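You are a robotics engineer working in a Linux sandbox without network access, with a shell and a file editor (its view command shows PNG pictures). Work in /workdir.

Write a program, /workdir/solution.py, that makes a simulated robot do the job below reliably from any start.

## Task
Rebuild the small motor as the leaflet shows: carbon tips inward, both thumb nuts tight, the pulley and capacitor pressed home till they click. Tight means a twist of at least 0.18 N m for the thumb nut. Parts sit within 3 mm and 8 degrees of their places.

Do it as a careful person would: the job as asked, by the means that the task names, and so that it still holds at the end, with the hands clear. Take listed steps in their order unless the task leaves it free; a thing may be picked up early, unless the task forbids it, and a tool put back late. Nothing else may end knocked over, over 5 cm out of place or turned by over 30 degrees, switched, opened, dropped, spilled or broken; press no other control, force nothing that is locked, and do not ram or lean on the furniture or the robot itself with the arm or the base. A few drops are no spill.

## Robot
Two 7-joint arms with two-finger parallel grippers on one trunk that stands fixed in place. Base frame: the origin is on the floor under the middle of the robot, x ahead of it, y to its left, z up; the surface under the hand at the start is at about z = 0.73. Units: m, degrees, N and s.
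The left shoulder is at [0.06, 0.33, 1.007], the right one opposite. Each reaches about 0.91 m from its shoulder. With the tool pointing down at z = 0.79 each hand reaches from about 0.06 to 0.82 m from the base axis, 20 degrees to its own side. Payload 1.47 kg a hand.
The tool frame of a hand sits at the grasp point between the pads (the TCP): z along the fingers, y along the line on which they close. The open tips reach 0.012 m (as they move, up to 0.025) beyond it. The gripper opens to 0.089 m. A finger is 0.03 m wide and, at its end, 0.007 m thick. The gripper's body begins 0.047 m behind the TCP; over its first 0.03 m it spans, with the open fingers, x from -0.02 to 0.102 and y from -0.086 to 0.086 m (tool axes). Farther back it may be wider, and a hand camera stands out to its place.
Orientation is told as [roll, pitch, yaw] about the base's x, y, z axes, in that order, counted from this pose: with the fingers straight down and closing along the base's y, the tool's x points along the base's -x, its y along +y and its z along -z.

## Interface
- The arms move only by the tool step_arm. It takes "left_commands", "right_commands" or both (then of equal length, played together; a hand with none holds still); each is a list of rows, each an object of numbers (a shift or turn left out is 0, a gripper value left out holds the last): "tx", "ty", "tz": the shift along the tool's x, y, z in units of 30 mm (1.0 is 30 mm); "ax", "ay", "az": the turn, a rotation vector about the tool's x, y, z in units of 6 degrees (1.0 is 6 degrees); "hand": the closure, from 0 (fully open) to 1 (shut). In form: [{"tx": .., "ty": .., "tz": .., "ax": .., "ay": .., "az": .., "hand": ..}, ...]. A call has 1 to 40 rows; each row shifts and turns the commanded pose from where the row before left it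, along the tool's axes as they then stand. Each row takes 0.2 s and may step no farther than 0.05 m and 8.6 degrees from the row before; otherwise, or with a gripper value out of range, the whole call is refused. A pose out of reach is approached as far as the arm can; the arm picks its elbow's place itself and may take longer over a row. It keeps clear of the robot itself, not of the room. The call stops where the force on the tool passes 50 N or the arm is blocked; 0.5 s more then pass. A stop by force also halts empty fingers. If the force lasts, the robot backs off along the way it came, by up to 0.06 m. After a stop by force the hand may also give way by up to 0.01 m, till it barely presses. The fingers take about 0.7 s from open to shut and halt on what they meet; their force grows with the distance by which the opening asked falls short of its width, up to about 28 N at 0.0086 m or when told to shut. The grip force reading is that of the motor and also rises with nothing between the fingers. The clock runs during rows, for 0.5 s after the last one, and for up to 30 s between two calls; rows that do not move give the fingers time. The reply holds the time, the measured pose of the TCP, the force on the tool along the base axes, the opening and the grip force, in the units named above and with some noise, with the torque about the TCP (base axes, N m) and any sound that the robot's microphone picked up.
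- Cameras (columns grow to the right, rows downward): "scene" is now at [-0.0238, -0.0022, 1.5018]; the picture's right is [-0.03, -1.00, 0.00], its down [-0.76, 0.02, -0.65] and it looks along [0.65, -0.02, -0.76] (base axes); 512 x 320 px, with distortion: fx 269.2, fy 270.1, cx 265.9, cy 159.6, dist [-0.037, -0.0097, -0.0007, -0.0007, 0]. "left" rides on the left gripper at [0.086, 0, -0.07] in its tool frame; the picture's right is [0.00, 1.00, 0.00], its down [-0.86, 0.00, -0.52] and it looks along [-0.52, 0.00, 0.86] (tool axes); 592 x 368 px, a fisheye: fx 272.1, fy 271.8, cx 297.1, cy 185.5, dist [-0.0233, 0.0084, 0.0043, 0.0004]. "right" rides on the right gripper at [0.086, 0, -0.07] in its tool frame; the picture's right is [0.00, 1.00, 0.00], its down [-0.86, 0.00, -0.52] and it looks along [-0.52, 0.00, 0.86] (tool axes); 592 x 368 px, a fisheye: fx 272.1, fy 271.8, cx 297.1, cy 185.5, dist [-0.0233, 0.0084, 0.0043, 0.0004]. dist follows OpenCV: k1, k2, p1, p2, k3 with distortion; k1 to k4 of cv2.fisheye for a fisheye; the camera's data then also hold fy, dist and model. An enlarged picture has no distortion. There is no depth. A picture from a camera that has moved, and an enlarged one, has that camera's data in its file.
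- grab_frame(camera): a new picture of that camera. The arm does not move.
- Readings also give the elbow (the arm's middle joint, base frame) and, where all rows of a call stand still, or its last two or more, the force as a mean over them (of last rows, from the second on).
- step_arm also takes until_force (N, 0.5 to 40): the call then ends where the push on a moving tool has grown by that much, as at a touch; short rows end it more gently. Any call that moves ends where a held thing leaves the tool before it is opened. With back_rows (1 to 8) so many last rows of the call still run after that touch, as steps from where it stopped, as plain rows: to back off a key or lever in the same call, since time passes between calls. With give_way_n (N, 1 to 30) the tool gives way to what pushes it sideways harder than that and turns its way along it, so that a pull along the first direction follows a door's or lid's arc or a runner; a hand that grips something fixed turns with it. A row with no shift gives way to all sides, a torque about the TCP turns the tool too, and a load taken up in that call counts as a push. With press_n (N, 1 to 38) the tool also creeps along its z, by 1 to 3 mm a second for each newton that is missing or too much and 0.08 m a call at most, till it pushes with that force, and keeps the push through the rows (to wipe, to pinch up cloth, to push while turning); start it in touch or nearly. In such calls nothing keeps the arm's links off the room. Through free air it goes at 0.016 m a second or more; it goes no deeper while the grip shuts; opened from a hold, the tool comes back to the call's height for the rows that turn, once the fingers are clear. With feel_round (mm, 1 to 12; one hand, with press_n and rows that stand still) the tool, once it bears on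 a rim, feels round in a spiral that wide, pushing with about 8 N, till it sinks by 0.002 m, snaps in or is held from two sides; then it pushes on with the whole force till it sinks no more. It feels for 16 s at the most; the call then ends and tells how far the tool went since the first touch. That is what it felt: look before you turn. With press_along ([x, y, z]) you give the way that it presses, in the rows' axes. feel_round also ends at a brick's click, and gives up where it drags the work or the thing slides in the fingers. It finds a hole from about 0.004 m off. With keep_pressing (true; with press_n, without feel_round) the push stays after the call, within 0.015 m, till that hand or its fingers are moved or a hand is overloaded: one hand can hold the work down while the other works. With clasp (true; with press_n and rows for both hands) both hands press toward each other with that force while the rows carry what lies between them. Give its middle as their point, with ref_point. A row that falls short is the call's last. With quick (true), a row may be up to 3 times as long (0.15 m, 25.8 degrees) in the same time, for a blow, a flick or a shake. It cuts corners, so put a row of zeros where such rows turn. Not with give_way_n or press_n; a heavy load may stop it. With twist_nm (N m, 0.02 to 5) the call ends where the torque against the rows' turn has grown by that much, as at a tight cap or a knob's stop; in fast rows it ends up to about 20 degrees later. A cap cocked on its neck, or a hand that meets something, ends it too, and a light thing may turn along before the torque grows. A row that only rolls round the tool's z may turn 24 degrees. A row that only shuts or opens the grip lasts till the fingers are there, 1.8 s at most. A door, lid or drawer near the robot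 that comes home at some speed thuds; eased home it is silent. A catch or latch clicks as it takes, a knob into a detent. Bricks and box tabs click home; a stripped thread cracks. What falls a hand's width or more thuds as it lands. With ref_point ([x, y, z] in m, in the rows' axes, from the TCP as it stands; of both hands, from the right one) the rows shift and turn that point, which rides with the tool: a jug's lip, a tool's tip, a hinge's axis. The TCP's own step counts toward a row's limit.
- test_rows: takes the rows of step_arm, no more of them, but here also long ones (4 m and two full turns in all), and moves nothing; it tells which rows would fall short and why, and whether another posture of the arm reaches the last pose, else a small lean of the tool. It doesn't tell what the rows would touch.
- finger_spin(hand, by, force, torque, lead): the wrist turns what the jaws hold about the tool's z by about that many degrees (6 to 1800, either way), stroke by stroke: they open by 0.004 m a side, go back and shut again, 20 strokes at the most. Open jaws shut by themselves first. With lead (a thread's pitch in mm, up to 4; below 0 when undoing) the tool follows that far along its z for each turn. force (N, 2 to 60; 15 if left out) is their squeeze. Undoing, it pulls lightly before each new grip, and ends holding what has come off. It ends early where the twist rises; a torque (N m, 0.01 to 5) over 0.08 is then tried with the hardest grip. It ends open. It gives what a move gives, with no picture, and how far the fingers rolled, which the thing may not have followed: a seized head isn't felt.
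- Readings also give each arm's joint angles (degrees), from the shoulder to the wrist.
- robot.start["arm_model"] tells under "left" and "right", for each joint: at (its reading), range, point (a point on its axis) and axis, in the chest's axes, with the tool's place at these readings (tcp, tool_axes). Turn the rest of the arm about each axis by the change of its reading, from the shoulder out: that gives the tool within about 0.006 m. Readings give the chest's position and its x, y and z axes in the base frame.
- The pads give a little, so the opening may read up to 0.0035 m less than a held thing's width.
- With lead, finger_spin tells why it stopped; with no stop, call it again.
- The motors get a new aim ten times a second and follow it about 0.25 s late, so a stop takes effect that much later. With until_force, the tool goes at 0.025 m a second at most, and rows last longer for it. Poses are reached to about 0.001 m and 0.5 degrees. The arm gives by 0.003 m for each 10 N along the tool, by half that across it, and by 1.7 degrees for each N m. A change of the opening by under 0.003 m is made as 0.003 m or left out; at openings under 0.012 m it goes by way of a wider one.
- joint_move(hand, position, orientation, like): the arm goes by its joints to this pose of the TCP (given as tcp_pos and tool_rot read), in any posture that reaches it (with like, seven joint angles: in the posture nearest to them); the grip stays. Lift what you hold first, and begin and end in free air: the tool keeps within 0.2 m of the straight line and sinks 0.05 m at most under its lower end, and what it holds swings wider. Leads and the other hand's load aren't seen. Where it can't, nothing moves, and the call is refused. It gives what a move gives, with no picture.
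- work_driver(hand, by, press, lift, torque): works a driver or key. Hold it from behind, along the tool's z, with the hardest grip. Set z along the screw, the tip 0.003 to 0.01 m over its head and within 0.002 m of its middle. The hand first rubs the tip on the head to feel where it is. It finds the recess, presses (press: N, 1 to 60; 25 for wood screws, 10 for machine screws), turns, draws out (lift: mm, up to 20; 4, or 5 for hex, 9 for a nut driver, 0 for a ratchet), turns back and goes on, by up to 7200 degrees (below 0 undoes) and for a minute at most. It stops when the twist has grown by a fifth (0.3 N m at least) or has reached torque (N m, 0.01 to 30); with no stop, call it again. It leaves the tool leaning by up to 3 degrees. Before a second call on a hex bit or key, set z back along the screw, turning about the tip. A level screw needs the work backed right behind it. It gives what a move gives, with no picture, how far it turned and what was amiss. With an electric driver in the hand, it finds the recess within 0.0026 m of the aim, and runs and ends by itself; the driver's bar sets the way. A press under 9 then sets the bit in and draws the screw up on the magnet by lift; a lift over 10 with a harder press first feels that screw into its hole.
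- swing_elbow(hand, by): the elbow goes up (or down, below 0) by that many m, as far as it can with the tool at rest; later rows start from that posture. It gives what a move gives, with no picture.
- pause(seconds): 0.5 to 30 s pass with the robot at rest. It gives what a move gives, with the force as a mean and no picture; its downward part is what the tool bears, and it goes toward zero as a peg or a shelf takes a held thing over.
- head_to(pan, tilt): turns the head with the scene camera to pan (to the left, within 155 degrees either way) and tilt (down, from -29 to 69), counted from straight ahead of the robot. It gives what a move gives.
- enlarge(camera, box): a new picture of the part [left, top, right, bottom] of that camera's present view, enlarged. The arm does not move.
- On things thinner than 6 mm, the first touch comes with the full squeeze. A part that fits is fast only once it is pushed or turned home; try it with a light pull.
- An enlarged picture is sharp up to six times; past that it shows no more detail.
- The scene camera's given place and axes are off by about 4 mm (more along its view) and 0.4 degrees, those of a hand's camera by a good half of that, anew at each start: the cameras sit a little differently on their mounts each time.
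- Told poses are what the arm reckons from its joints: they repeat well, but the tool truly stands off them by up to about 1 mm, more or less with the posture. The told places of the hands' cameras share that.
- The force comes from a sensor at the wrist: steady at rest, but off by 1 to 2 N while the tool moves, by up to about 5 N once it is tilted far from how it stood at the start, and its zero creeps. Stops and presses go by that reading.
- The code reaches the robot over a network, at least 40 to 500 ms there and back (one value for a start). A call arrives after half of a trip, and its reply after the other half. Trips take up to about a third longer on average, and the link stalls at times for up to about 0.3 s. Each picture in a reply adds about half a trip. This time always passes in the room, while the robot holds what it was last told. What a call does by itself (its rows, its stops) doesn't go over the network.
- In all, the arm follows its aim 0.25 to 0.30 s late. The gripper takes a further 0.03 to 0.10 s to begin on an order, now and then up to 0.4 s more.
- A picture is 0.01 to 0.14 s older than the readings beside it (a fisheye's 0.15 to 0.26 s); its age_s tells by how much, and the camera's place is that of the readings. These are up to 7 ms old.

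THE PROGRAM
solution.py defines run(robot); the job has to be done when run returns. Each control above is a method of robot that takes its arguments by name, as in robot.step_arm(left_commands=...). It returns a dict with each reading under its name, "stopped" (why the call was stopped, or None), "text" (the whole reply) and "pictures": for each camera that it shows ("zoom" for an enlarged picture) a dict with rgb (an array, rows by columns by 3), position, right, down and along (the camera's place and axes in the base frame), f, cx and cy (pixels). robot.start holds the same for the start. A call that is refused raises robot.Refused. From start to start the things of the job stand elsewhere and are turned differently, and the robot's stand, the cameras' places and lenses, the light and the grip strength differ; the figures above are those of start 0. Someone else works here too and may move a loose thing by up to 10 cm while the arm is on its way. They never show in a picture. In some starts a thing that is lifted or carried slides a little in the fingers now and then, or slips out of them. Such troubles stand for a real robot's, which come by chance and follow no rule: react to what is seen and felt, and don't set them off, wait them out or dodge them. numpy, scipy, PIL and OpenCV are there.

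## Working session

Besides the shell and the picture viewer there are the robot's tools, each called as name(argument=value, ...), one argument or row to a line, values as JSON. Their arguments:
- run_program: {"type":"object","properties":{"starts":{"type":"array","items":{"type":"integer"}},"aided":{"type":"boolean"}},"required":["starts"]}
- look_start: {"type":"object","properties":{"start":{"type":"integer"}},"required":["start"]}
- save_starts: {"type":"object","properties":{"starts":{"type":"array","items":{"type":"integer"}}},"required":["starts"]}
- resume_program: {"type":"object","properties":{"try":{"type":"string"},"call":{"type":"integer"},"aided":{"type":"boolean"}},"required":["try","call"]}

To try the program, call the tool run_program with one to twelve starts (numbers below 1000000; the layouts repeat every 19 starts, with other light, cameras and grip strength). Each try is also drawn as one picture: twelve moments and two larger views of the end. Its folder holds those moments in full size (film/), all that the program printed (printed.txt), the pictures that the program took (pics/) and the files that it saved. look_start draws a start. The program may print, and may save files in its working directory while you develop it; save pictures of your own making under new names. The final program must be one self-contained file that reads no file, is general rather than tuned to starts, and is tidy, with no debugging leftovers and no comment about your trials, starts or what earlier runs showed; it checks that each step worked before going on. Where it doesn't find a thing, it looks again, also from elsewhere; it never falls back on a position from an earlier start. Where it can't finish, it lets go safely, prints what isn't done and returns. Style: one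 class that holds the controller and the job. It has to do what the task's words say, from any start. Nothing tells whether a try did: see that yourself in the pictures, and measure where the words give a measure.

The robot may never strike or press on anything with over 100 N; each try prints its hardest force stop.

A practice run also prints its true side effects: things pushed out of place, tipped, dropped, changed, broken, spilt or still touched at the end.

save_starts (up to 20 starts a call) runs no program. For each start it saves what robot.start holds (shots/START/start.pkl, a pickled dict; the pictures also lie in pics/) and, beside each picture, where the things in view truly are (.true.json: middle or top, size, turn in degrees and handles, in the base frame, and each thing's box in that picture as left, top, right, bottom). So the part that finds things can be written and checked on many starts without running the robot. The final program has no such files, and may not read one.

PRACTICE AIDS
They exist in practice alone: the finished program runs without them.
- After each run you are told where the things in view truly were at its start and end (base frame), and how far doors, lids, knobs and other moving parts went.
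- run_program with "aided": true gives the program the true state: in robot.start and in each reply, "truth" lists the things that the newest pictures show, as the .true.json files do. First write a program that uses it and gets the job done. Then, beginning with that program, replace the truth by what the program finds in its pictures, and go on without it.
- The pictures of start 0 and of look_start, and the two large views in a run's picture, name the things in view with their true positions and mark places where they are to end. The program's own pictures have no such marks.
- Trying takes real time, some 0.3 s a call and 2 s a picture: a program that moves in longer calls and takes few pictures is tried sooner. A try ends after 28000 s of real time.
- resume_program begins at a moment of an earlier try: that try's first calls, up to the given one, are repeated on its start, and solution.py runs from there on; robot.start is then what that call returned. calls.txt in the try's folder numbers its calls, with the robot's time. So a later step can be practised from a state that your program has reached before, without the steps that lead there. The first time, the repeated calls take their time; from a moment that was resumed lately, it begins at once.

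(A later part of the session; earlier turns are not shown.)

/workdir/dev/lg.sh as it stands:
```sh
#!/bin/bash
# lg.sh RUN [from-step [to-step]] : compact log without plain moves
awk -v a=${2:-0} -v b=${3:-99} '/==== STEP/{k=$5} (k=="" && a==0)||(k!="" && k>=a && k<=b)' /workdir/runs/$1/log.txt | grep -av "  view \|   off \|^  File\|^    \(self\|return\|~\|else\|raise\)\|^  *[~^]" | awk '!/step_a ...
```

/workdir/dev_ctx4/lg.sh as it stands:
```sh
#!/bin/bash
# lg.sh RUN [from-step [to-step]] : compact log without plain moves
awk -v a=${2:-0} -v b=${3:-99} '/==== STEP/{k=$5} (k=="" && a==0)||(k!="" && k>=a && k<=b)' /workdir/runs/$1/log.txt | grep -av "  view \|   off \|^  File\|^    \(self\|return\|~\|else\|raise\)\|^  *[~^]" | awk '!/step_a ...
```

run_program(
  starts=[1,2,18,9],
  aided=true,
)

```text
start 1: the program ran to its end; ended at 1443 s after 481 calls; force stops 0; side effects: none; picture: runs/020_start1/film.png
truly, at the start (base frame, m): ball bearing middle [0.649, 0.08, 0.743], turned -96.0 degrees; ball bearing middle [0.518, -0.387, 0.743], turned 140.0 degrees; brush plate middle [0.59, 0.27, 0.751], turned -90.0 degrees; brush holder middle [0.515, 0.263, 0.747], turned -117.0 degrees; brush holder middle [0.56, 0.157, 0.747], turned 176.0 degrees; spacer sleeve middle [0.488, 0.19, 0.745], turned 33.0 degrees; spacer sleeve middle [0.692, 0.065, 0.745], turned 28.0 degrees; spacer sleeve middle [0.679, -0.209, 0.754], turned -170.0 degrees; spacer sleeve middle [0.532, -0.19, 0.754], turned 80.0 degrees; small stator middle [0.753, 0.333, 0.762], turned 150.0 degrees; wound rotor middle [0.722, -0.474, 0.8], turned 94.0 degrees; cooling fan middle [0.73, -0.385, 0.748], turned -90.0 degrees; bearing bracket middle [0.629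, -0.302, 0.755], turned 154.0 degrees; washer middle [0.593, -0.335, 0.748], turned -90.0 degrees; thumb nut middle [0.517, -0.232, 0.747], turned 0.0 degrees; thumb nut middle [0.547, -0.335, 0.747], turned -90.0 degrees
truly, at the end (base frame, m): ball bearing middle [0.655, -0.05, 0.748], turned -87.0 degrees; ball bearing middle [0.655, -0.05, 0.861], turned 172.0 degrees; brush plate middle [0.655, -0.05, 0.764], turned -90.0 degrees; brush holder middle [0.628, -0.05, 0.773], turned 90.0 degrees; brush holder middle [0.682, -0.049, 0.773], turned -90.0 degrees; spacer sleeve middle [0.655, -0.01, 0.834], turned 16.0 degrees; spacer sleeve middle [0.655, -0.091, 0.834], turned 137.0 degrees; spacer sleeve middle [0.655, -0.09, 0.78], turned -144.0 degrees; spacer sleeve middle [0.655, -0.01, 0.78], turned 99.0 degrees; small stator middle [0.655, -0.05, 0.807], turned 90.0 degrees; wound rotor middle [0.654, -0.05, 0.815], turned 139.0 degrees; cooling fan middle [0.654, -0.05, 0.839], turned -14.0 degrees; bearing bracket middle [0.655, -0.05, 0.855], turned -90.0 degrees; washer middle [0.655, -0.01, 0.858], turned 37.0 degrees; washer middle [0.655, -0.09, 0.858], turned 44.0 degrees; thumb nut middle [0.655, -0.01, 0.867], turned -14.0 degrees
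[71] the plate does not lie as it did
[82] the plate does not lie as it did
[139] the left hand does not get where it should
[315] no way shows to take the washer
[385] the right hand does not get where it should
built 19 t 1442.5 calls 481 cpu 302

start 2: the program ran to its end; ended at 1349 s after 502 calls; force stops 0; side effects: none; picture: runs/020_start2/film.png
truly, at the start (base frame, m): ball bearing middle [0.514, 0.328, 0.743], turned -154.0 degrees; ball bearing middle [0.557, -0.02, 0.743], turned 66.0 degrees; brush plate middle [0.484, 0.442, 0.751], turned -83.0 degrees; brush holder middle [0.393, 0.445, 0.746], turned 97.0 degrees; brush holder middle [0.467, 0.355, 0.747], turned -176.0 degrees; spacer sleeve middle [0.522, 0.28, 0.754], turned 165.0 degrees; spacer sleeve middle [0.419, 0.368, 0.754], turned 67.0 degrees; spacer sleeve middle [0.427, -0.04, 0.754], turned -55.0 degrees; spacer sleeve middle [0.493, -0.256, 0.754], turned 62.0 degrees; small stator middle [0.619, 0.542, 0.758], turned 33.0 degrees; wound rotor middle [0.668, -0.28, 0.8], turned 14.0 degrees; cooling fan middle [0.632, -0.199, 0.748], turned -89.0 degrees; bearing bracket middle [0.551, -0.166, 0.753], turned -89.0 degrees; washer middle [0.493, -0.102, 0.748], turned -89.0 degrees; washer middle [0.494, -0.152, 0.748], turned -89.0 degrees; thumb nut middle [0.447, -0.102, 0.747], turned -89.0 degrees
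truly, at the end (base frame, m): ball bearing middle [0.514, 0.328, 0.743], turned -154.0 degrees; ball bearing middle [0.555, 0.15, 0.748], turned 68.0 degrees; brush plate middle [0.555, 0.15, 0.764], turned -90.0 degrees; brush holder middle [0.528, 0.15, 0.773], turned 89.0 degrees; brush holder middle [0.582, 0.15, 0.773], turned -90.0 degrees; spacer sleeve middle [0.555, 0.19, 0.834], turned 78.0 degrees; spacer sleeve middle [0.555, 0.11, 0.78], turned 52.0 degrees; spacer sleeve middle [0.555, 0.19, 0.78], turned -25.0 degrees; spacer sleeve middle [0.554, 0.11, 0.834], turned 71.0 degrees; small stator middle [0.554, 0.15, 0.807], turned -90.0 degrees; wound rotor middle [0.555, 0.15, 0.815], turned 56.0 degrees; cooling fan middle [0.555, 0.15, 0.839], turned -30.0 degrees; bearing bracket middle [0.556, 0.15, 0.855], turned -90.0 degrees; washer middle [0.493, -0.102, 0.748], turned -89.0 degrees; washer middle [0.494, -0.152, 0.748], turned -89.0 degrees; thumb nut middle [0.447, -0.102, 0.747], turned -89.0 degrees
[62] the plate does not lie as it did
[103] no holder is to be seen
[114] the holder is not where it was
[152] the left hand does not get where it should
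[153] the left hand does not get where it should
[274] the right hand does not get where it should
[419] no way shows to take the washer
[429] no way shows to take the washer
[438] no way shows to take the washer
[447] no way shows to take the washer
[456] no way shows to take the washer
[465] no way shows to take the washer
[474] no way shows to take the washer
[483] no way shows to take the washer
[492] no way shows to take the washer
[501] no way shows to take the washer
Not done, because no way shows to take the washer. Still to fit: washer, washer, bearing, nut, nut, capacitor, pulley.
built 12 t 1349.0 calls 502 cpu 579

start 18: the program ran to its end; ended at 345 s after 149 calls; force stops 0; side effects: none; picture: runs/020_start18/film.png
truly, at the start (base frame, m): ball bearing middle [0.726, 0.388, 0.743], turned -13.0 degrees; ball bearing middle [0.582, -0.043, 0.743], turned 148.0 degrees; brush plate middle [0.64, 0.47, 0.751], turned -90.0 degrees; brush holder middle [0.63, 0.254, 0.738], turned -154.0 degrees; brush holder middle [0.749, 0.491, 0.747], turned 28.0 degrees; spacer sleeve middle [0.676, 0.263, 0.745], turned 69.0 degrees; spacer sleeve middle [0.582, 0.358, 0.754], turned -46.0 degrees; spacer sleeve middle [0.676, -0.036, 0.754], turned -81.0 degrees; spacer sleeve middle [0.673, 0.026, 0.736], turned -173.0 degrees; small stator middle [0.848, 0.504, 0.759], turned -171.0 degrees; wound rotor middle [0.761, -0.025, 0.809], turned 76.0 degrees; cooling fan middle [0.795, -0.184, 0.748], turned -81.0 degrees; bearing bracket middle [0.695, -0.141, 0.751], turned -102.0 degrees; washer middle [0.644, -0.107, 0.748], turned -81.0 degrees; washer middle [0.652, -0.156, 0.748], turned -81.0 degrees; thumb nut middle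 [0.599, -0.114, 0.747], turned -81.0 degrees
truly, at the end (base frame, m): ball bearing middle [0.726, 0.388, 0.743], turned -13.0 degrees; ball bearing middle [0.705, 0.15, 0.748], turned 155.0 degrees; brush plate middle [0.693, 0.467, 0.748], turned -60.0 degrees; brush holder middle [0.63, 0.254, 0.738], turned -154.0 degrees; brush holder middle [0.749, 0.491, 0.747], turned 28.0 degrees; spacer sleeve middle [0.676, 0.263, 0.745], turned 69.0 degrees; spacer sleeve middle [0.582, 0.358, 0.754], turned -46.0 degrees; spacer sleeve middle [0.676, -0.036, 0.754], turned -81.0 degrees; spacer sleeve middle [0.673, 0.026, 0.736], turned -173.0 degrees; small stator middle [0.848, 0.504, 0.759], turned -171.0 degrees; wound rotor middle [0.761, -0.025, 0.809], turned 76.0 degrees; cooling fan middle [0.795, -0.184, 0.748], turned -81.0 degrees; bearing bracket middle [0.695, -0.141, 0.751], turned -102.0 degrees; washer middle [0.644, -0.107, 0.748], turned -81.0 degrees; washer middle [0.652, -0.156, 0.748], turned -81.0 degrees; thumb nut middle [0.599, -0.114, 0.747], turned -81.0 degrees
[93] the bearing does not go home
[133] the left hand does not get where it should
[134] the left hand does not get where it should
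[135] the left hand does not get where it should
[136] the left hand does not get where it should
[137] the left hand does not get where it should
[138] the left hand does not get where it should
[139] the left hand does not get where it should
[140] the left hand does not get where it should
[141] the left hand does not get where it should
[142] the left hand does not get where it should
[143] the left hand does not get where it should
Not done, because the left hand does not get where it should. Still to fit: plate, holder, holder, sleeve, sleeve, stator, rotor, sleeve, sleeve, fan, bracket, washer, washer, bearing, nut, nut, capacitor, pulley.
built 1 t 344.5 calls 149 cpu 87

start 9: the program ran to its end; ended at 1124 s after 533 calls; force stops 0; side effects: none; picture: runs/020_start9/film.png
truly, at the start (base frame, m): ball bearing middle [0.489, 0.305, 0.739], turned 62.0 degrees; ball bearing middle [0.641, -0.288, 0.743], turned 60.0 degrees; brush plate middle [0.586, 0.293, 0.751], turned -88.0 degrees; brush holder middle [0.508, 0.108, 0.747], turned -166.0 degrees; brush holder middle [0.702, 0.11, 0.747], turned -91.0 degrees; spacer sleeve middle [0.657, 0.175, 0.754], turned 89.0 degrees; spacer sleeve middle [0.516, 0.205, 0.754], turned 6.0 degrees; spacer sleeve middle [0.553, -0.223, 0.754], turned 100.0 degrees; spacer sleeve middle [0.488, -0.245, 0.736], turned 79.0 degrees; small stator middle [0.738, 0.345, 0.762], turned 40.0 degrees; wound rotor middle [0.786, -0.425, 0.8], turned -64.0 degrees; cooling fan middle [0.719, -0.419, 0.748], turned -96.0 degrees; bearing bracket middle [0.643, -0.376, 0.753], turned -96.0 degrees; washer middle [0.593, -0.305, 0.748], turned -96.0 degrees; washer middle [0.588, -0.355,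 0.748], turned -96.0 degrees; thumb nut middle [0.547, -0.301, 0.747], turned -96.0 degrees
truly, at the end (base frame, m): ball bearing middle [0.489, 0.305, 0.739], turned 62.0 degrees; ball bearing middle [0.655, -0.05, 0.748], turned -180.0 degrees; brush plate middle [0.655, -0.05, 0.764], turned -91.0 degrees; brush holder middle [0.682, -0.05, 0.773], turned -91.0 degrees; brush holder middle [0.628, -0.049, 0.773], turned 89.0 degrees; spacer sleeve middle [0.655, -0.01, 0.834], turned 75.0 degrees; spacer sleeve middle [0.655, -0.09, 0.78], turned -11.0 degrees; spacer sleeve middle [0.655, -0.011, 0.78], turned 113.0 degrees; spacer sleeve middle [0.655, -0.09, 0.834], turned 141.0 degrees; small stator middle [0.655, -0.05, 0.807], turned -90.0 degrees; wound rotor middle [0.655, -0.05, 0.815], turned -21.0 degrees; cooling fan middle [0.654, -0.05, 0.839], turned -30.0 degrees; bearing bracket middle [0.656, -0.05, 0.855], turned -90.0 degrees; washer middle [0.655, -0.01, 0.858], turned 37.0 degrees; washer middle [0.588, -0.355, 0.748], turned -96.0 degrees; thumb nut middle [0.547, -0.301, 0.747], turned -96.0 degrees
[95] the bearing does not go home
[307] the sleeve does not lie as it did
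[342] the right hand does not get where it should
[390] no way shows to take the washer
[399] no way shows to take the washer
[408] no way shows to take the washer
[417] no way shows to take the washer
[426] no way shows to take the washer
[451] no way shows to take the washer
[460] no way shows to take the washer
[469] no way shows to take the washer
[478] no way shows to take the washer
[487] no way shows to take the washer
[496] no way shows to take the washer
[505] no way shows to take the washer
[514] no way shows to take the washer
[523] no way shows to take the washer
[532] no way shows to take the washer
Not done, because no way shows to take the washer. Still to fit: washer, bearing, nut, nut, capacitor, pulley.
built 13 t 1124.4 calls 533 cpu 316
```

```bash
cd /workdir && dev/lg.sh 020_start1 0 6 | head -150
```

```text
[5 24] joint_ r 0 {'position': [0.33, -0.58, 1.01], 'orientation': [0.0, 0.0, 137.20259816176582], 'like': [-43, -21, 0, 131, 0, 70, 0]} [329.7 -579.5 1010.1] F [-0.1 0.3 0. ]  w88.8 j-1,0
[6 25] head_to {'pan': 0, 'tilt': 52} []
[17 56] joint_ l 0 {'position': [0.33, 0.58, 1.01], 'orientation': [0.0, 0.0, -137.2025981617658], 'like': [-43, -21, 0, 131, 0, 70, 0]} [329.5 580.3 1010.1] F [0.1 -0.2 -0.2]  w88.8 j-1,0
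[19 64] MOUNT left [0.95 -0.31 3.48] [-0.11 0.13 -0.06] base [656.1 -49. 742.8] z[0.001 -0. 1. ] yaw-89.9
[30 99] joint_ r 0 {'position': [0.33, -0.58, 1.01], 'orientation': [0.0, 0.0, 137.20259816176582], 'like': [-43, -21, 0, 131, 0, 70, 0]} [329.9 -579.9 1009.9] F [-0.2 0.3 -0.4]  w88.8 j-1,0
[32 106] MOUNT right [-0.19 -0.1 3.13] [0.02 0.02 0.06] base [653.8 -50.5 743.9] z[0.001 -0.001 1. ] yaw-89.8
[39 114] MOUNT head [0.92 -2.26 -2.32] [0.2 -0.57 0.4 ] left board [642.5 209.8 738.9] z[-0.001 0. 1. ] yaw-89.8 right board [643.2 -310.3 739.2] z[0. 0.001 1. ] yaw-89.7 base [653.8 -50.5 743.9] z[0.001 -0.001
[39 114] PARTS 37s sleeve 1.17 [531 -191 754] up1.0; pulley 1.15 [607 -437 740] up1.0; bracket 1.13 [636 -306 746] up1.0; plate 1.11 [594 273 743] up1.0; sleeve 1.10 [678 -210 754] up1.0; sleeve 1.10 [691 65 74
[39 114] ==== STEP 0 bearing call 39 
[41 149] note bearing sc1.14 [646.7 79.6 743.4] z[-0. 0. -1.] ERR[-2.3 -0.4 0.4] tilt 180.0/0
[44 160] note bearing sc1.27 [649.9 81.5 743.4] z[-0. -0. -1.] ERR[0.9 1.5 0.4] tilt 180.0/0
[44 160] plan bearing 7.0 left w 30 [8. 0. 31.] yaw-205 lean45 roll0 c0.7 l0.0 | yaw-180 lean45 roll-0 c2.6 l2.7 
[46 164] step_a l 9 {'until_force': 6} [642.7 85.9 769.7] F [0. -0.2 -0.4]  w38.9 j20,-25
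[49 169] fit fit_base base sup0.69 sc0.60 [656.2 -49.3 743.2] z[0.001 -0.001 1. ] yaw-89.7 d [2.4 1.2 -0.7] [-0. -0. 0.]
[49 169] fit fit_base base sup0.69 sc0.61 [656.2 -49.3 743.2] z[0. -0.001 1. ] yaw-89.7 d [0.4 1.2 -0.7] [-0. -0. 0.]
[49 169] fit fit_base base sup0.28 sc0.26 [651.1 -49.4 743.8] z[-0. 0. 1.] yaw-89.6 d [-0.6 1.2 -0.1] [-0.1 -0.1 0.1]
[49 169] fit fit_base base sup0.69 sc0.61 [656.2 -49.3 743.2] z[0.001 -0.001 1. ] yaw-89.7 d [2.4 -0.8 -0.7] [-0. -0. 0.]
[49 169] fit fit_base base sup0.23 sc0.27 [653.6 -52.9 743.8] z[0. -0. 1.] yaw-90.1 d [-0.1 -0.4 -0.1] [-0. -0.1 -0.4]
[50 169] held sup0.99 sc1.20
[50 169] sight bearing [0.5 -0.8 0.9] [-0. -7.7 -0.1] ERR[0.7 1.2 0.1] tilt 172.5/1
[52 172] fit fit_base base sup0.70 sc0.88 [656.3 -49.1 742.8] z[0.001 -0.002 1. ] yaw-89.7 d [0.1 0.3 -0.4] [0.1 0. 0. ]
[52 172] fit fit_base base sup0.70 sc0.89 [656.3 -49.1 742.8] z[0.001 -0.002 1. ] yaw-89.7 d [-1.9 0.3 -0.4] [0.1 0. 0. ]
[53 172] held sup0.96 sc1.16
[53 172] sight bearing [0.3 -1.1 0.8] [0. -8.1 -0.1] ERR[0.7 1.4 -0.3] tilt 179.4/7
[57 180] step_a l 5 {'until_force': 6} [643.7 -47.3 776.4] F [0.3 -0.3 0.4]  w29.2 j-30,19
[57 180] SHORT 4.0 gate 4.0 end 2.7 dF [0.2 -0.2 1.1]
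[59 181] held sup0.99 sc1.21
[59 181] sight bearing [0. -1.2 0.5] [0. -8.1 -0. ] ERR[0.9 1. -0.4] tilt 179.8/8
[62 185] step_a l 5 {'until_force': 6} [642.8 -46.5 776.3] F [-0.4 0.1 1.6]  w29.2 j-29,19
[62 185] SHORT 3.9 gate 4.0 end 2.7 dF [-0.3 0.3 2.4]
[65 189] fit fit_base base sup0.81 sc0.97 [656.2 -48.9 742.7] z[0. -0. 1.] yaw-89.9 d [-0.1 0.1 -0.1] [-0.1 -0. -0.2]
[65 189] fit sits_at bearing sup0.97 sc1.29 [655.9 -48.7 752.3] z[0.017 0. -1. ] yaw-164.9 d [-0.3 0.3 0.6] [-0. -1. -0.]
[65 189] fit sits_at bearing sup0.97 sc1.29 [655.9 -48.7 752.7] z[0.012 0.001 -1. ] yaw-164.9 d [-0.3 0.3 -2. ] [0.1 -0.7 -0. ]
[65 189] fit sits_at bearing sup0.98 sc1.29 [655.9 -48.6 753.6] z[0.001 0.002 -1. ] yaw-164.9 d [-0.4 0.3 -4.1] [0.1 -0.1 -0. ]
[65 189] SITS True
[65 189] ==== STEP 1 plate call 65 
[67 195] note plate sc1.21 [591.4 266. 743.4] z[-0. 0. 1.] ERR[1.4 -4. -7.6] tilt 0.0/0
[69 202] joint_ l 0 {'position': [0.33, 0.58, 1.01], 'orientation': [0.0, 0.0, -137.2025981617658], 'like': [-43, -21, 0, 131, 0, 70, 0]} [330.6 580. 1010.2] F [-0.2 0. -0.1]  w31.3 j-1,0
[71 207] follow sc0.70 sup0.59
[71 207] !!!! SETBACK the plate does not lie as it did
[71 207] ==== STEP 1 plate call 71 recover
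[78 212] PARTS 41s sleeve 1.18 [531 -191 754] up1.0; pulley 1.14 [607 -437 740] up1.0; bracket 1.13 [636 -306 746] up1.0; plate 1.12 [594 273 743] up1.0; sleeve 1.10 [691 65 745] up1.0; sleeve 1.09 [678 -210 75
[78 212] ==== STEP 1 plate call 78 
[80 246] note plate sc1.18 [591.3 266. 743.4] z[-0. 0. 1.] ERR[1.3 -4. -7.6] tilt 0.0/0
[82 253] follow sc0.66 sup0.56
[82 253] !!!! SETBACK the plate does not lie as it did
[82 253] ==== STEP 1 plate call 82 recover
[89 257] PARTS 37s sleeve 1.17 [531 -191 754] up1.0; pulley 1.15 [607 -437 740] up1.0; bracket 1.13 [636 -306 746] up1.0; plate 1.12 [594 273 743] up1.0; sleeve 1.12 [691 65 745] up1.0; sleeve 1.08 [678 -210 75
[89 257] ==== STEP 1 plate call 89 
[91 293] note plate sc1.14 [590.6 270.8 751.3] z[0. 0. 1.] ERR[0.6 0.8 0.3] tilt 0.0/0
[93 300] note plate sc1.07 [591.3 271.5 751.3] z[0. 0. 1.] ERR[1.3 1.5 0.3] tilt 0.0/0
[93 300] plan plate 2.1 left w 22 [0. 47. 24.] yaw-180 lean30 roll0 c0.4 l0.0 | yaw-180 lean30 roll-0 c0.9 l0.0 
[96 306] step_a l 9 {'until_force': 6} [544. 271.6 771.6] F [-0.1 -0.1 0. ]  w31.3 j17,110
[99 311] fit fit_base base sup0.53 sc0.63 [656.1 -48.5 742.5] z[0.001 0. 1. ] yaw-89.9 d [-0.2 0.4 -0.2] [-0. 0. -0.]
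[99 311] fit fit_base base sup0.54 sc0.63 [656.1 -48.5 742.5] z[0.001 0. 1. ] yaw-89.9 d [-2.1 0.4 -0.2] [-0. 0. -0.1]
[99 311] fit fit_base base sup0.53 sc0.63 [656. -48.5 742.5] z[0.001 0. 1. ] yaw-89.9 d [1.8 0.4 -0.2] [-0. 0. -0.]
[99 311] fit fit_base base sup0.54 sc0.63 [656.1 -48.5 742.5] z[0.001 0. 1. ] yaw-89.9 d [-0.2 -1.6 -0.2] [-0. 0. -0.1]
[99 311] fit fit_base base sup0.31 sc0.48 [657. -50.3 742.7] z[0.001 -0. 1. ] yaw-89.2 d [0.8 0.6 0. ] [0. 0. 0.7]
[100 311] held sup0.94 sc1.04
[100 311] sight plate [-0.3 0.2 -0. ] [-0.7 -0.1 1. ] ERR[1.1 1.2 -0.4] tilt 0.2/0
[105 323] step_a l 31 {'until_force': 6} [609.5 -49.4 784.5] F [0.1 0.4 4. ]  w22.3 j29,90
[105 323] SHORT 1.1 gate 108.6 end -2.0 dF [0. 0.5 4.3]
[108 327] fit fit_base base sup0.50 sc0.78 [655.9 -48.9 742.4] z[0.001 -0. 1. ] yaw-89.9 d [-0.2 -0.4 -0.1] [0. 0. 0.]
[108 327] fit fit_base base sup0.30 sc0.60 [659. -48.9 742.5] z[0. -0. 1.] yaw-90.1 d [0.9 -0.4 -0. ] [0. -0. -0.2]
[108 327] fit fit_base base sup0.51 sc0.78 [655.9 -48.9 742.4] z[0.001 -0. 1. ] yaw-89.9 d [1.8 -0.4 -0.1] [0. 0. 0.]
[108 327] fit fit_base base sup0.50 sc0.78 [655.9 -48.9 742.4] z[0.001 -0. 1. ] yaw-89.9 d [-0.2 -2.4 -0.1] [0. 0. 0.]
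[108 327] fit fit_base base sup0.50 sc0.78 [655.9 -48.9 742.4] z[0.001 -0. 1. ] yaw-89.9 d [-0.2 1.6 -0.1] [0. 0. 0.]
[108 327] fit sits_at plate sup0.96 sc1.11 [656.3 -48.4 759.5] z[0.002 0.022 1. ] yaw90.2 d [0.4 0.5 1.2] [-1.3 0. 0. ]
[108 327] fit sits_at plate sup0.94 sc1.10 [656.4 -48.4 759.8] z[-0.001 0.022 1. ] yaw90.2 d [0.4 0.5 -1.6] [-1.3 -0.1 0. ]
[108 327] fit sits_at plate sup0.94 sc1.10 [656.4 -48.4 759.9] z[-0.001 0.022 1. ] yaw90.2 d [0.4 0.5 -4.5] [-1.3 -0.1 0. ]
[108 327] SITS True
[108 327] ==== STEP 2 holder call 108 
[111 339] note holder sc1.11 [558.3 156.6 747.3] z[0. 0. 1.] ERR[-1.7 -0.4 0.3] tilt 0.0/0
[114 352] note holder sc1.14 [558.8 156.7 747.3] z[0. -0. 1.] ERR[-1.2 -0.3 0.3] tilt 0.0/0
[114 352] plan holder 5.0 right w 30.2 [0. 3. 29.] yaw-184 lean-0 roll-0 c1.9 l0.0 | yaw-90 lean0 roll-0 c2.1 l0.0 
[117 357] step_a r 9 {'until_force': 6} [559.3 156.6 767.8] F [-1. -0.2 -0.3]  w38.9 j29,60
[120 364] fit fit_base base sup0.61 sc0.95 [654.8 -50.8 742.8] z[0.001 -0.001 1. ] yaw-88.5 d [-1.1 -1.9 0.5] [0.1 -0. 1.4]
[120 364] fit fit_base base sup0.53 sc0.87 [656.2 -51.2 742.8] z[0.001 -0.001 1. ] yaw-89.7 d [-1.7 -2.3 0.4] [0. -0. 0.2]
[120 364] fit fit_base base sup0.84 sc1.10 [653.5 -51.2 743.4] z[0.002 0. 1. ] yaw-89.8 d [-0.4 -2.3 1.1] [-0. 0.1 0.1]
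[121 364] held sup0.99 sc1.25
[121 364] sight holder [0.2 -0.8 0.3] [0.1 2.9 0.2] ERR[-1.2 -2.2 -0.4] tilt 3.0/1
[126 372] step_a r 8 {'until_force': 6} [681.7 -49.5 794.6] F [-2.3 -1.3 4.3]  w30.4 j40,-48
[126 372] SHORT 0.8 gate 4.0 end -2.0 dF [-1.3 -1. 4.7]
[129 376] fit fit_base base sup0.87 sc1.17 [653.8 -51.6 743.9] z[0.002 0. 1. ] yaw-89.8 d [0.3 -0.4 0.4] [-0. 0. -0.]
[129 376] fit sits_at holder sup0.92 sc1.17 [684.1 -51.3 764.5] z[-0.004 0.028 1. ] yaw90.3 d [-0.1 0.2 -0.3] [-1.6 -0.3 0.1]
[129 376] fit sits_at holder sup0.64 sc0.92 [684.2 -51.4 766.7] z[-0.014 0.012 1. ] yaw90.5 d [0. 0.1 -1.1] [-0.7 -0.9 0.3]
[129 376] fit sits_at holder sup0.64 sc0.91 [684.2 -51.4 767.3] z[-0.014 0.025 1. ] yaw90.6 d [0. 0.1 -3.5] [-1.4 -1. 0.4]
[129 376] SITS True
[129 376] ==== STEP 3 holder call 129 
[131 384] joint_ r 0 {'position': [0.33, -0.58, 1.01], 'orientation': [0.0, 0.0, 137.20259816176582], 'like': [-43, -21, 0, 131, 0, 70, 0]} [330.4 -579.8 1010.1] F [-1. -0.4 -0.3]  w34.5 j-1,0
[133 388] note holder sc1.22 [516.7 265.1 747.3] z[0. 0. 1.] ERR[1.7 2.1 0.3] tilt 0.0/0
[135 395] note holder sc0.98 [516.2 264.1 747.3] z[0. 0. 1.] ERR[1.2 1.1 0.3] tilt 0.0/0
[135 395] plan holder 1.3 left w 12 [0. -7. 34.] yaw-207 lean-15 roll0 c0.3 l0.0 | yaw0 lean-15 roll-0 c1.0 l0.0 
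[137 399] step_a l 9 {'until_force': 6} [526.2 260. 772.4] F [-0.1 0.1 0. ]  w21.2 j10,-9
[139 403] step_a l 30 [552.6 188. 937.9] F [0.1 0.3 0. ]  w2.3 j17,-40 heard: thud stopped in row 10 (left hand): the held thing left the tool; the commanded pose is now the measured one
[139 403] !!!! SETBACK the left hand does not get where it should
[139 403] ==== STEP 3 holder call 139 recover
[146 408] PARTS 39s sleeve 1.18 [531 -191 754] up1.0; pulley 1.16 [600 -432 749] up1.0; bracket 1.12 [636 -306 746] up1.0; sleeve 1.12 [690 65 745] up1.0; sleeve 1.10 [678 -210 754] up1.0; fan 1.06 [734 -388 74
[146 408] ==== STEP 3 holder call 146 
[148 444] note holder sc1.01 [557.3 186.4 747.3] z[-0. 0. 1.] ERR[1.3 0.4 0.3] tilt 0.0/0
[150 452] note holder sc1.21 [557.3 187.3 747.3] z[-0. -0. 1.] ERR[1.3 1.3 0.3] tilt 0.0/0
[150 452] plan holder 1.0 left w 12 [0. -7. 34.] yaw-49 lean15 roll0 c0.9 l0.0 | yaw-180 lean15 roll0 c0.1 l0.0 
[152 456] step_a l 9 {'until_force': 6} [564.6 179.8 773. ] F [0. 0.3 0.1]  w21.2 j21,165
[155 464] fit fit_base base sup0.53 sc0.89 [655.7 -52.2 743.3] z[-0. -0. 1.] yaw-89.9 d [1.9 -0.6 -0.6] [0. -0.1 -0.1]
[155 464] fit fit_base base sup0.53 sc0.91 [656.1 -51.5 743.6] z[-0. 0. 1.] yaw-89.5 d [0.3 0.1 -0.2] [0. -0.1 0.3]
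[155 464] fit fit_base base sup0.29 sc0.65 [652.8 -51. 744. ] z[0. -0. 1.] yaw-89.3 d [1. 0.6 0.1] [0. -0.1 0.5]
[155 464] fit fit_base base sup0.87 sc1.16 [655.7 -48.8 742.8] z[0.002 0. 1. ] yaw-89.8 d [1.9 0.8 -1.1] [-0. -0. -0.]
[156 464] held sup0.99 sc1.08
[156 464] sight holder [0.3 -0.5 0. ] [-0. 1.1 0.1] ERR[1.8 1. -0.3] tilt 1.2/0
[160 472] step_a l 9 {'until_force': 6} [618.8 -50. 799.3] F [-0.9 1.1 3.9]  w12.0 j37,64
[160 472] SHORT 1.0 gate 4.0 end -2.0 dF [-1. 0.9 4.1]
[163 475] fit fit_base base sup0.81 sc1.09 [655.9 -48.9 742.8] z[0.001 0. 1. ] yaw-90.0 d [0.3 -0.1 0. ] [-0. -0.1 -0.1]
[163 475] fit sits_at holder sup0.90 sc1.20 [625.8 -49. 763.2] z[-0.032 -0.023 0.999] yaw-89.6 d [0.1 -0. -0.7] [1.4 -1.9 0.3]
[163 475] fit sits_at holder sup0.87 sc1.18 [625.8 -49. 763.6] z[-0.028 -0.022 0.999] yaw-89.6 d [0.1 -0. -3.2] [1.3 -1.7 0.3]
[163 475] fit sits_at holder sup0.89 sc1.18 [625.8 -49. 764.7] z[-0.017 -0.02 1. ] yaw-89.6 d [0.2 -0.1 -5.1] [1.2 -1. 0.3]
[163 475] SITS True
[163 475] ==== STEP 4 sleeve call 163 
[165 483] note sleeve sc1.22 [533.6 -188.6 754.3] z[-0. -0. -1.] ERR[1.6 1.4 0.3] tilt 180.0/0
[167 489] note sleeve sc1.05 [533.3 -189.5 754.3] z[0. -0. -1.] ERR[1.3 0.5 0.3] tilt 180.0/0
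[167 489] plan sleeve 2.0 left w 14 [12. 0. 35.] yaw-230 lean30 roll-0 c0.3 l0.0 | yaw-210 lean30 roll0 c0.8 l0.0 
[169 493] step_a l 9 {'until_force': 6} [526.4 -180.4 774. ] F [0.1 -0.1 -0.3]  w23.2 j36,42
[172 498] fit fit_base base sup0.73 sc0.92 [656.1 -49.1 742.8] z[0.002 -0. 1. ] yaw-89.8 d [0.2 -0.2 0. ] [0. 0.1 0.1]
[173 498] held sup0.92 sc0.96
[173 498] sight sleeve [0.5 -0.6 0.3] [0. -0. 0.] ERR[1.2 1. 0.4] tilt 179.8/0
[176 508] step_a l 31 {'until_force': 6} [645.9 -4.9 800. ] F [-1. 1.1 3.8]  w14.0 j34,44
[176 508] SHORT 1.4 gate 103.6 end -2.0 dF [-1.2 1.1 4.3]
[179 511] fit fit_base base sup0.78 sc1.07 [655.9 -48.9 742.9] z[0.001 -0. 1. ] yaw-89.8 d [-0.2 0.2 0. ] [0. -0.1 0. ]
[179 511] fit sits_at sleeve sup0.87 sc1.07 [656. -9.5 795.1] z[0.011 -0.006 -1. ] yaw-164.8 d [0.1 -0.6 1.2] [-0.4 -0.7 0. ]
[179 511] fit sits_at sleeve sup0.93 sc1.11 [656.3 -9.7 797.2] z[0.005 -0.003 -1. ] yaw-164.8 d [0.4 -0.8 0.4] [-0.2 -0.4 0. ]
[179 511] fit sits_at sleeve sup0.91 sc1.10 [656.4 -9.8 798.3] z[0.003 -0.002 -1. ] yaw-164.8 d [0.5 -0.9 -1.5] [-0.1 -0.3 0. ]
[179 511] SITS True
[179 511] ==== STEP 5 sleeve call 179 
[181 523] joint_ l 0 {'position': [0.33, 0.58, 1.01], 'orientation': [0.0, 0.0, -137.2025981617658], 'like': [-43, -21, 0, 131, 0, 70, 0]} [329.5 580.2 1009.4] F [-0.1 0.2 -0.3]  w17.9 j-1,0
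[183 527] note sleeve sc1.16 [676.7 -209.3 754.3] z[0. 0. 1.] ERR[-2.3 -0.3 0.3] tilt 0.0/0
[185 532] note sleeve sc1.11 [677.8 -209.8 754.3] z[-0. -0. 1.] ERR[-1.2 -0.8 0.3] tilt 0.0/0
[185 532] plan sleeve 2.0 right w 14 [12. 0. 35.] yaw-175 lean30 roll0 c0.3 l0.0 | yaw-150 lean30 roll-0 c0.8 l0.0 
[187 537] step_a r 9 {'until_force': 6} [666.3 -210.2 774.5] F [-1.1 0. -0.2]  w23.7 j30,69
[190 541] fit fit_base base sup0.69 sc0.93 [654.1 -49.9 743. ] z[0.001 -0.001 1. ] yaw-89.7 d [-1.8 -1. 0.2] [0. -0. 0.1]
[190 541] fit fit_base base sup0.33 sc0.61 [657.7 -50. 742.9] z[-0. 0. 1.] yaw-90.7 d [-0.2 -1. 0.1] [-0. -0.1 -0.8]
[190 541] fit fit_base base sup0.69 sc0.93 [654.1 -49.9 743. ] z[0.001 -0.001 1. ] yaw-89.7 d [0.2 -1. 0.2] [0. -0. 0.1]
[190 541] fit fit_base base sup0.68 sc0.93 [654.1 -49.8 743. ] z[0.001 -0.001 1. ] yaw-89.7 d [-1.8 -2.9 0.2] [0. -0. 0.1]
[190 541] fit fit_base base sup0.57 sc0.85 [655.1 -50.4 743.3] z[0. 0. 1.] yaw-88.5 d [-0.9 0.5 0.4] [-0.1 -0.1 1.3]
[191 541] held sup0.89 sc0.97
[191 541] sight sleeve [-0.2 -0.5 0.1] [-0.1 0.7 -0. ] ERR[-1. -0.8 0.4] tilt 0.6/0
[196 551] step_a r 30 {'until_force': 6} [645. -96.1 838.9] F [-3.2 -2.2 -0.5]  w14.0 j46,30 stopped in row 21 (right hand): FORCE
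[197 552] step_a r 11 {'until_force': 6} [645. -96.3 833.7] F [-1.4 -1.3 -0.6]  w14.0 j45,30 stopped in row 3 (right hand): FORCE
[198 555] step_a r 10 {'until_force': 6} [645.1 -96.1 801.4] F [-0.9 -1.3 0.3]  w14.0 j39,35 stopped in row 10 (right hand): FORCE
[198 555] SHORT 1.5 gate 103.6 end -2.0 dF [0.2 -1. 0.4]
[201 558] fit fit_base base sup0.81 sc1.09 [653.5 -50.7 743.4] z[0.002 0.001 1. ] yaw-89.7 d [-0.6 -0.9 0.3] [-0.1 0.1 -0. ]
[201 558] fit sits_at sleeve sup0.91 sc1.10 [654.1 -90.3 764.5] z[-0.014 -0.003 1. ] yaw30.3 d [0.4 0.4 0.1] [0.2 -0.9 0. ]
```

View /workdir/runs/020_start1/film.png

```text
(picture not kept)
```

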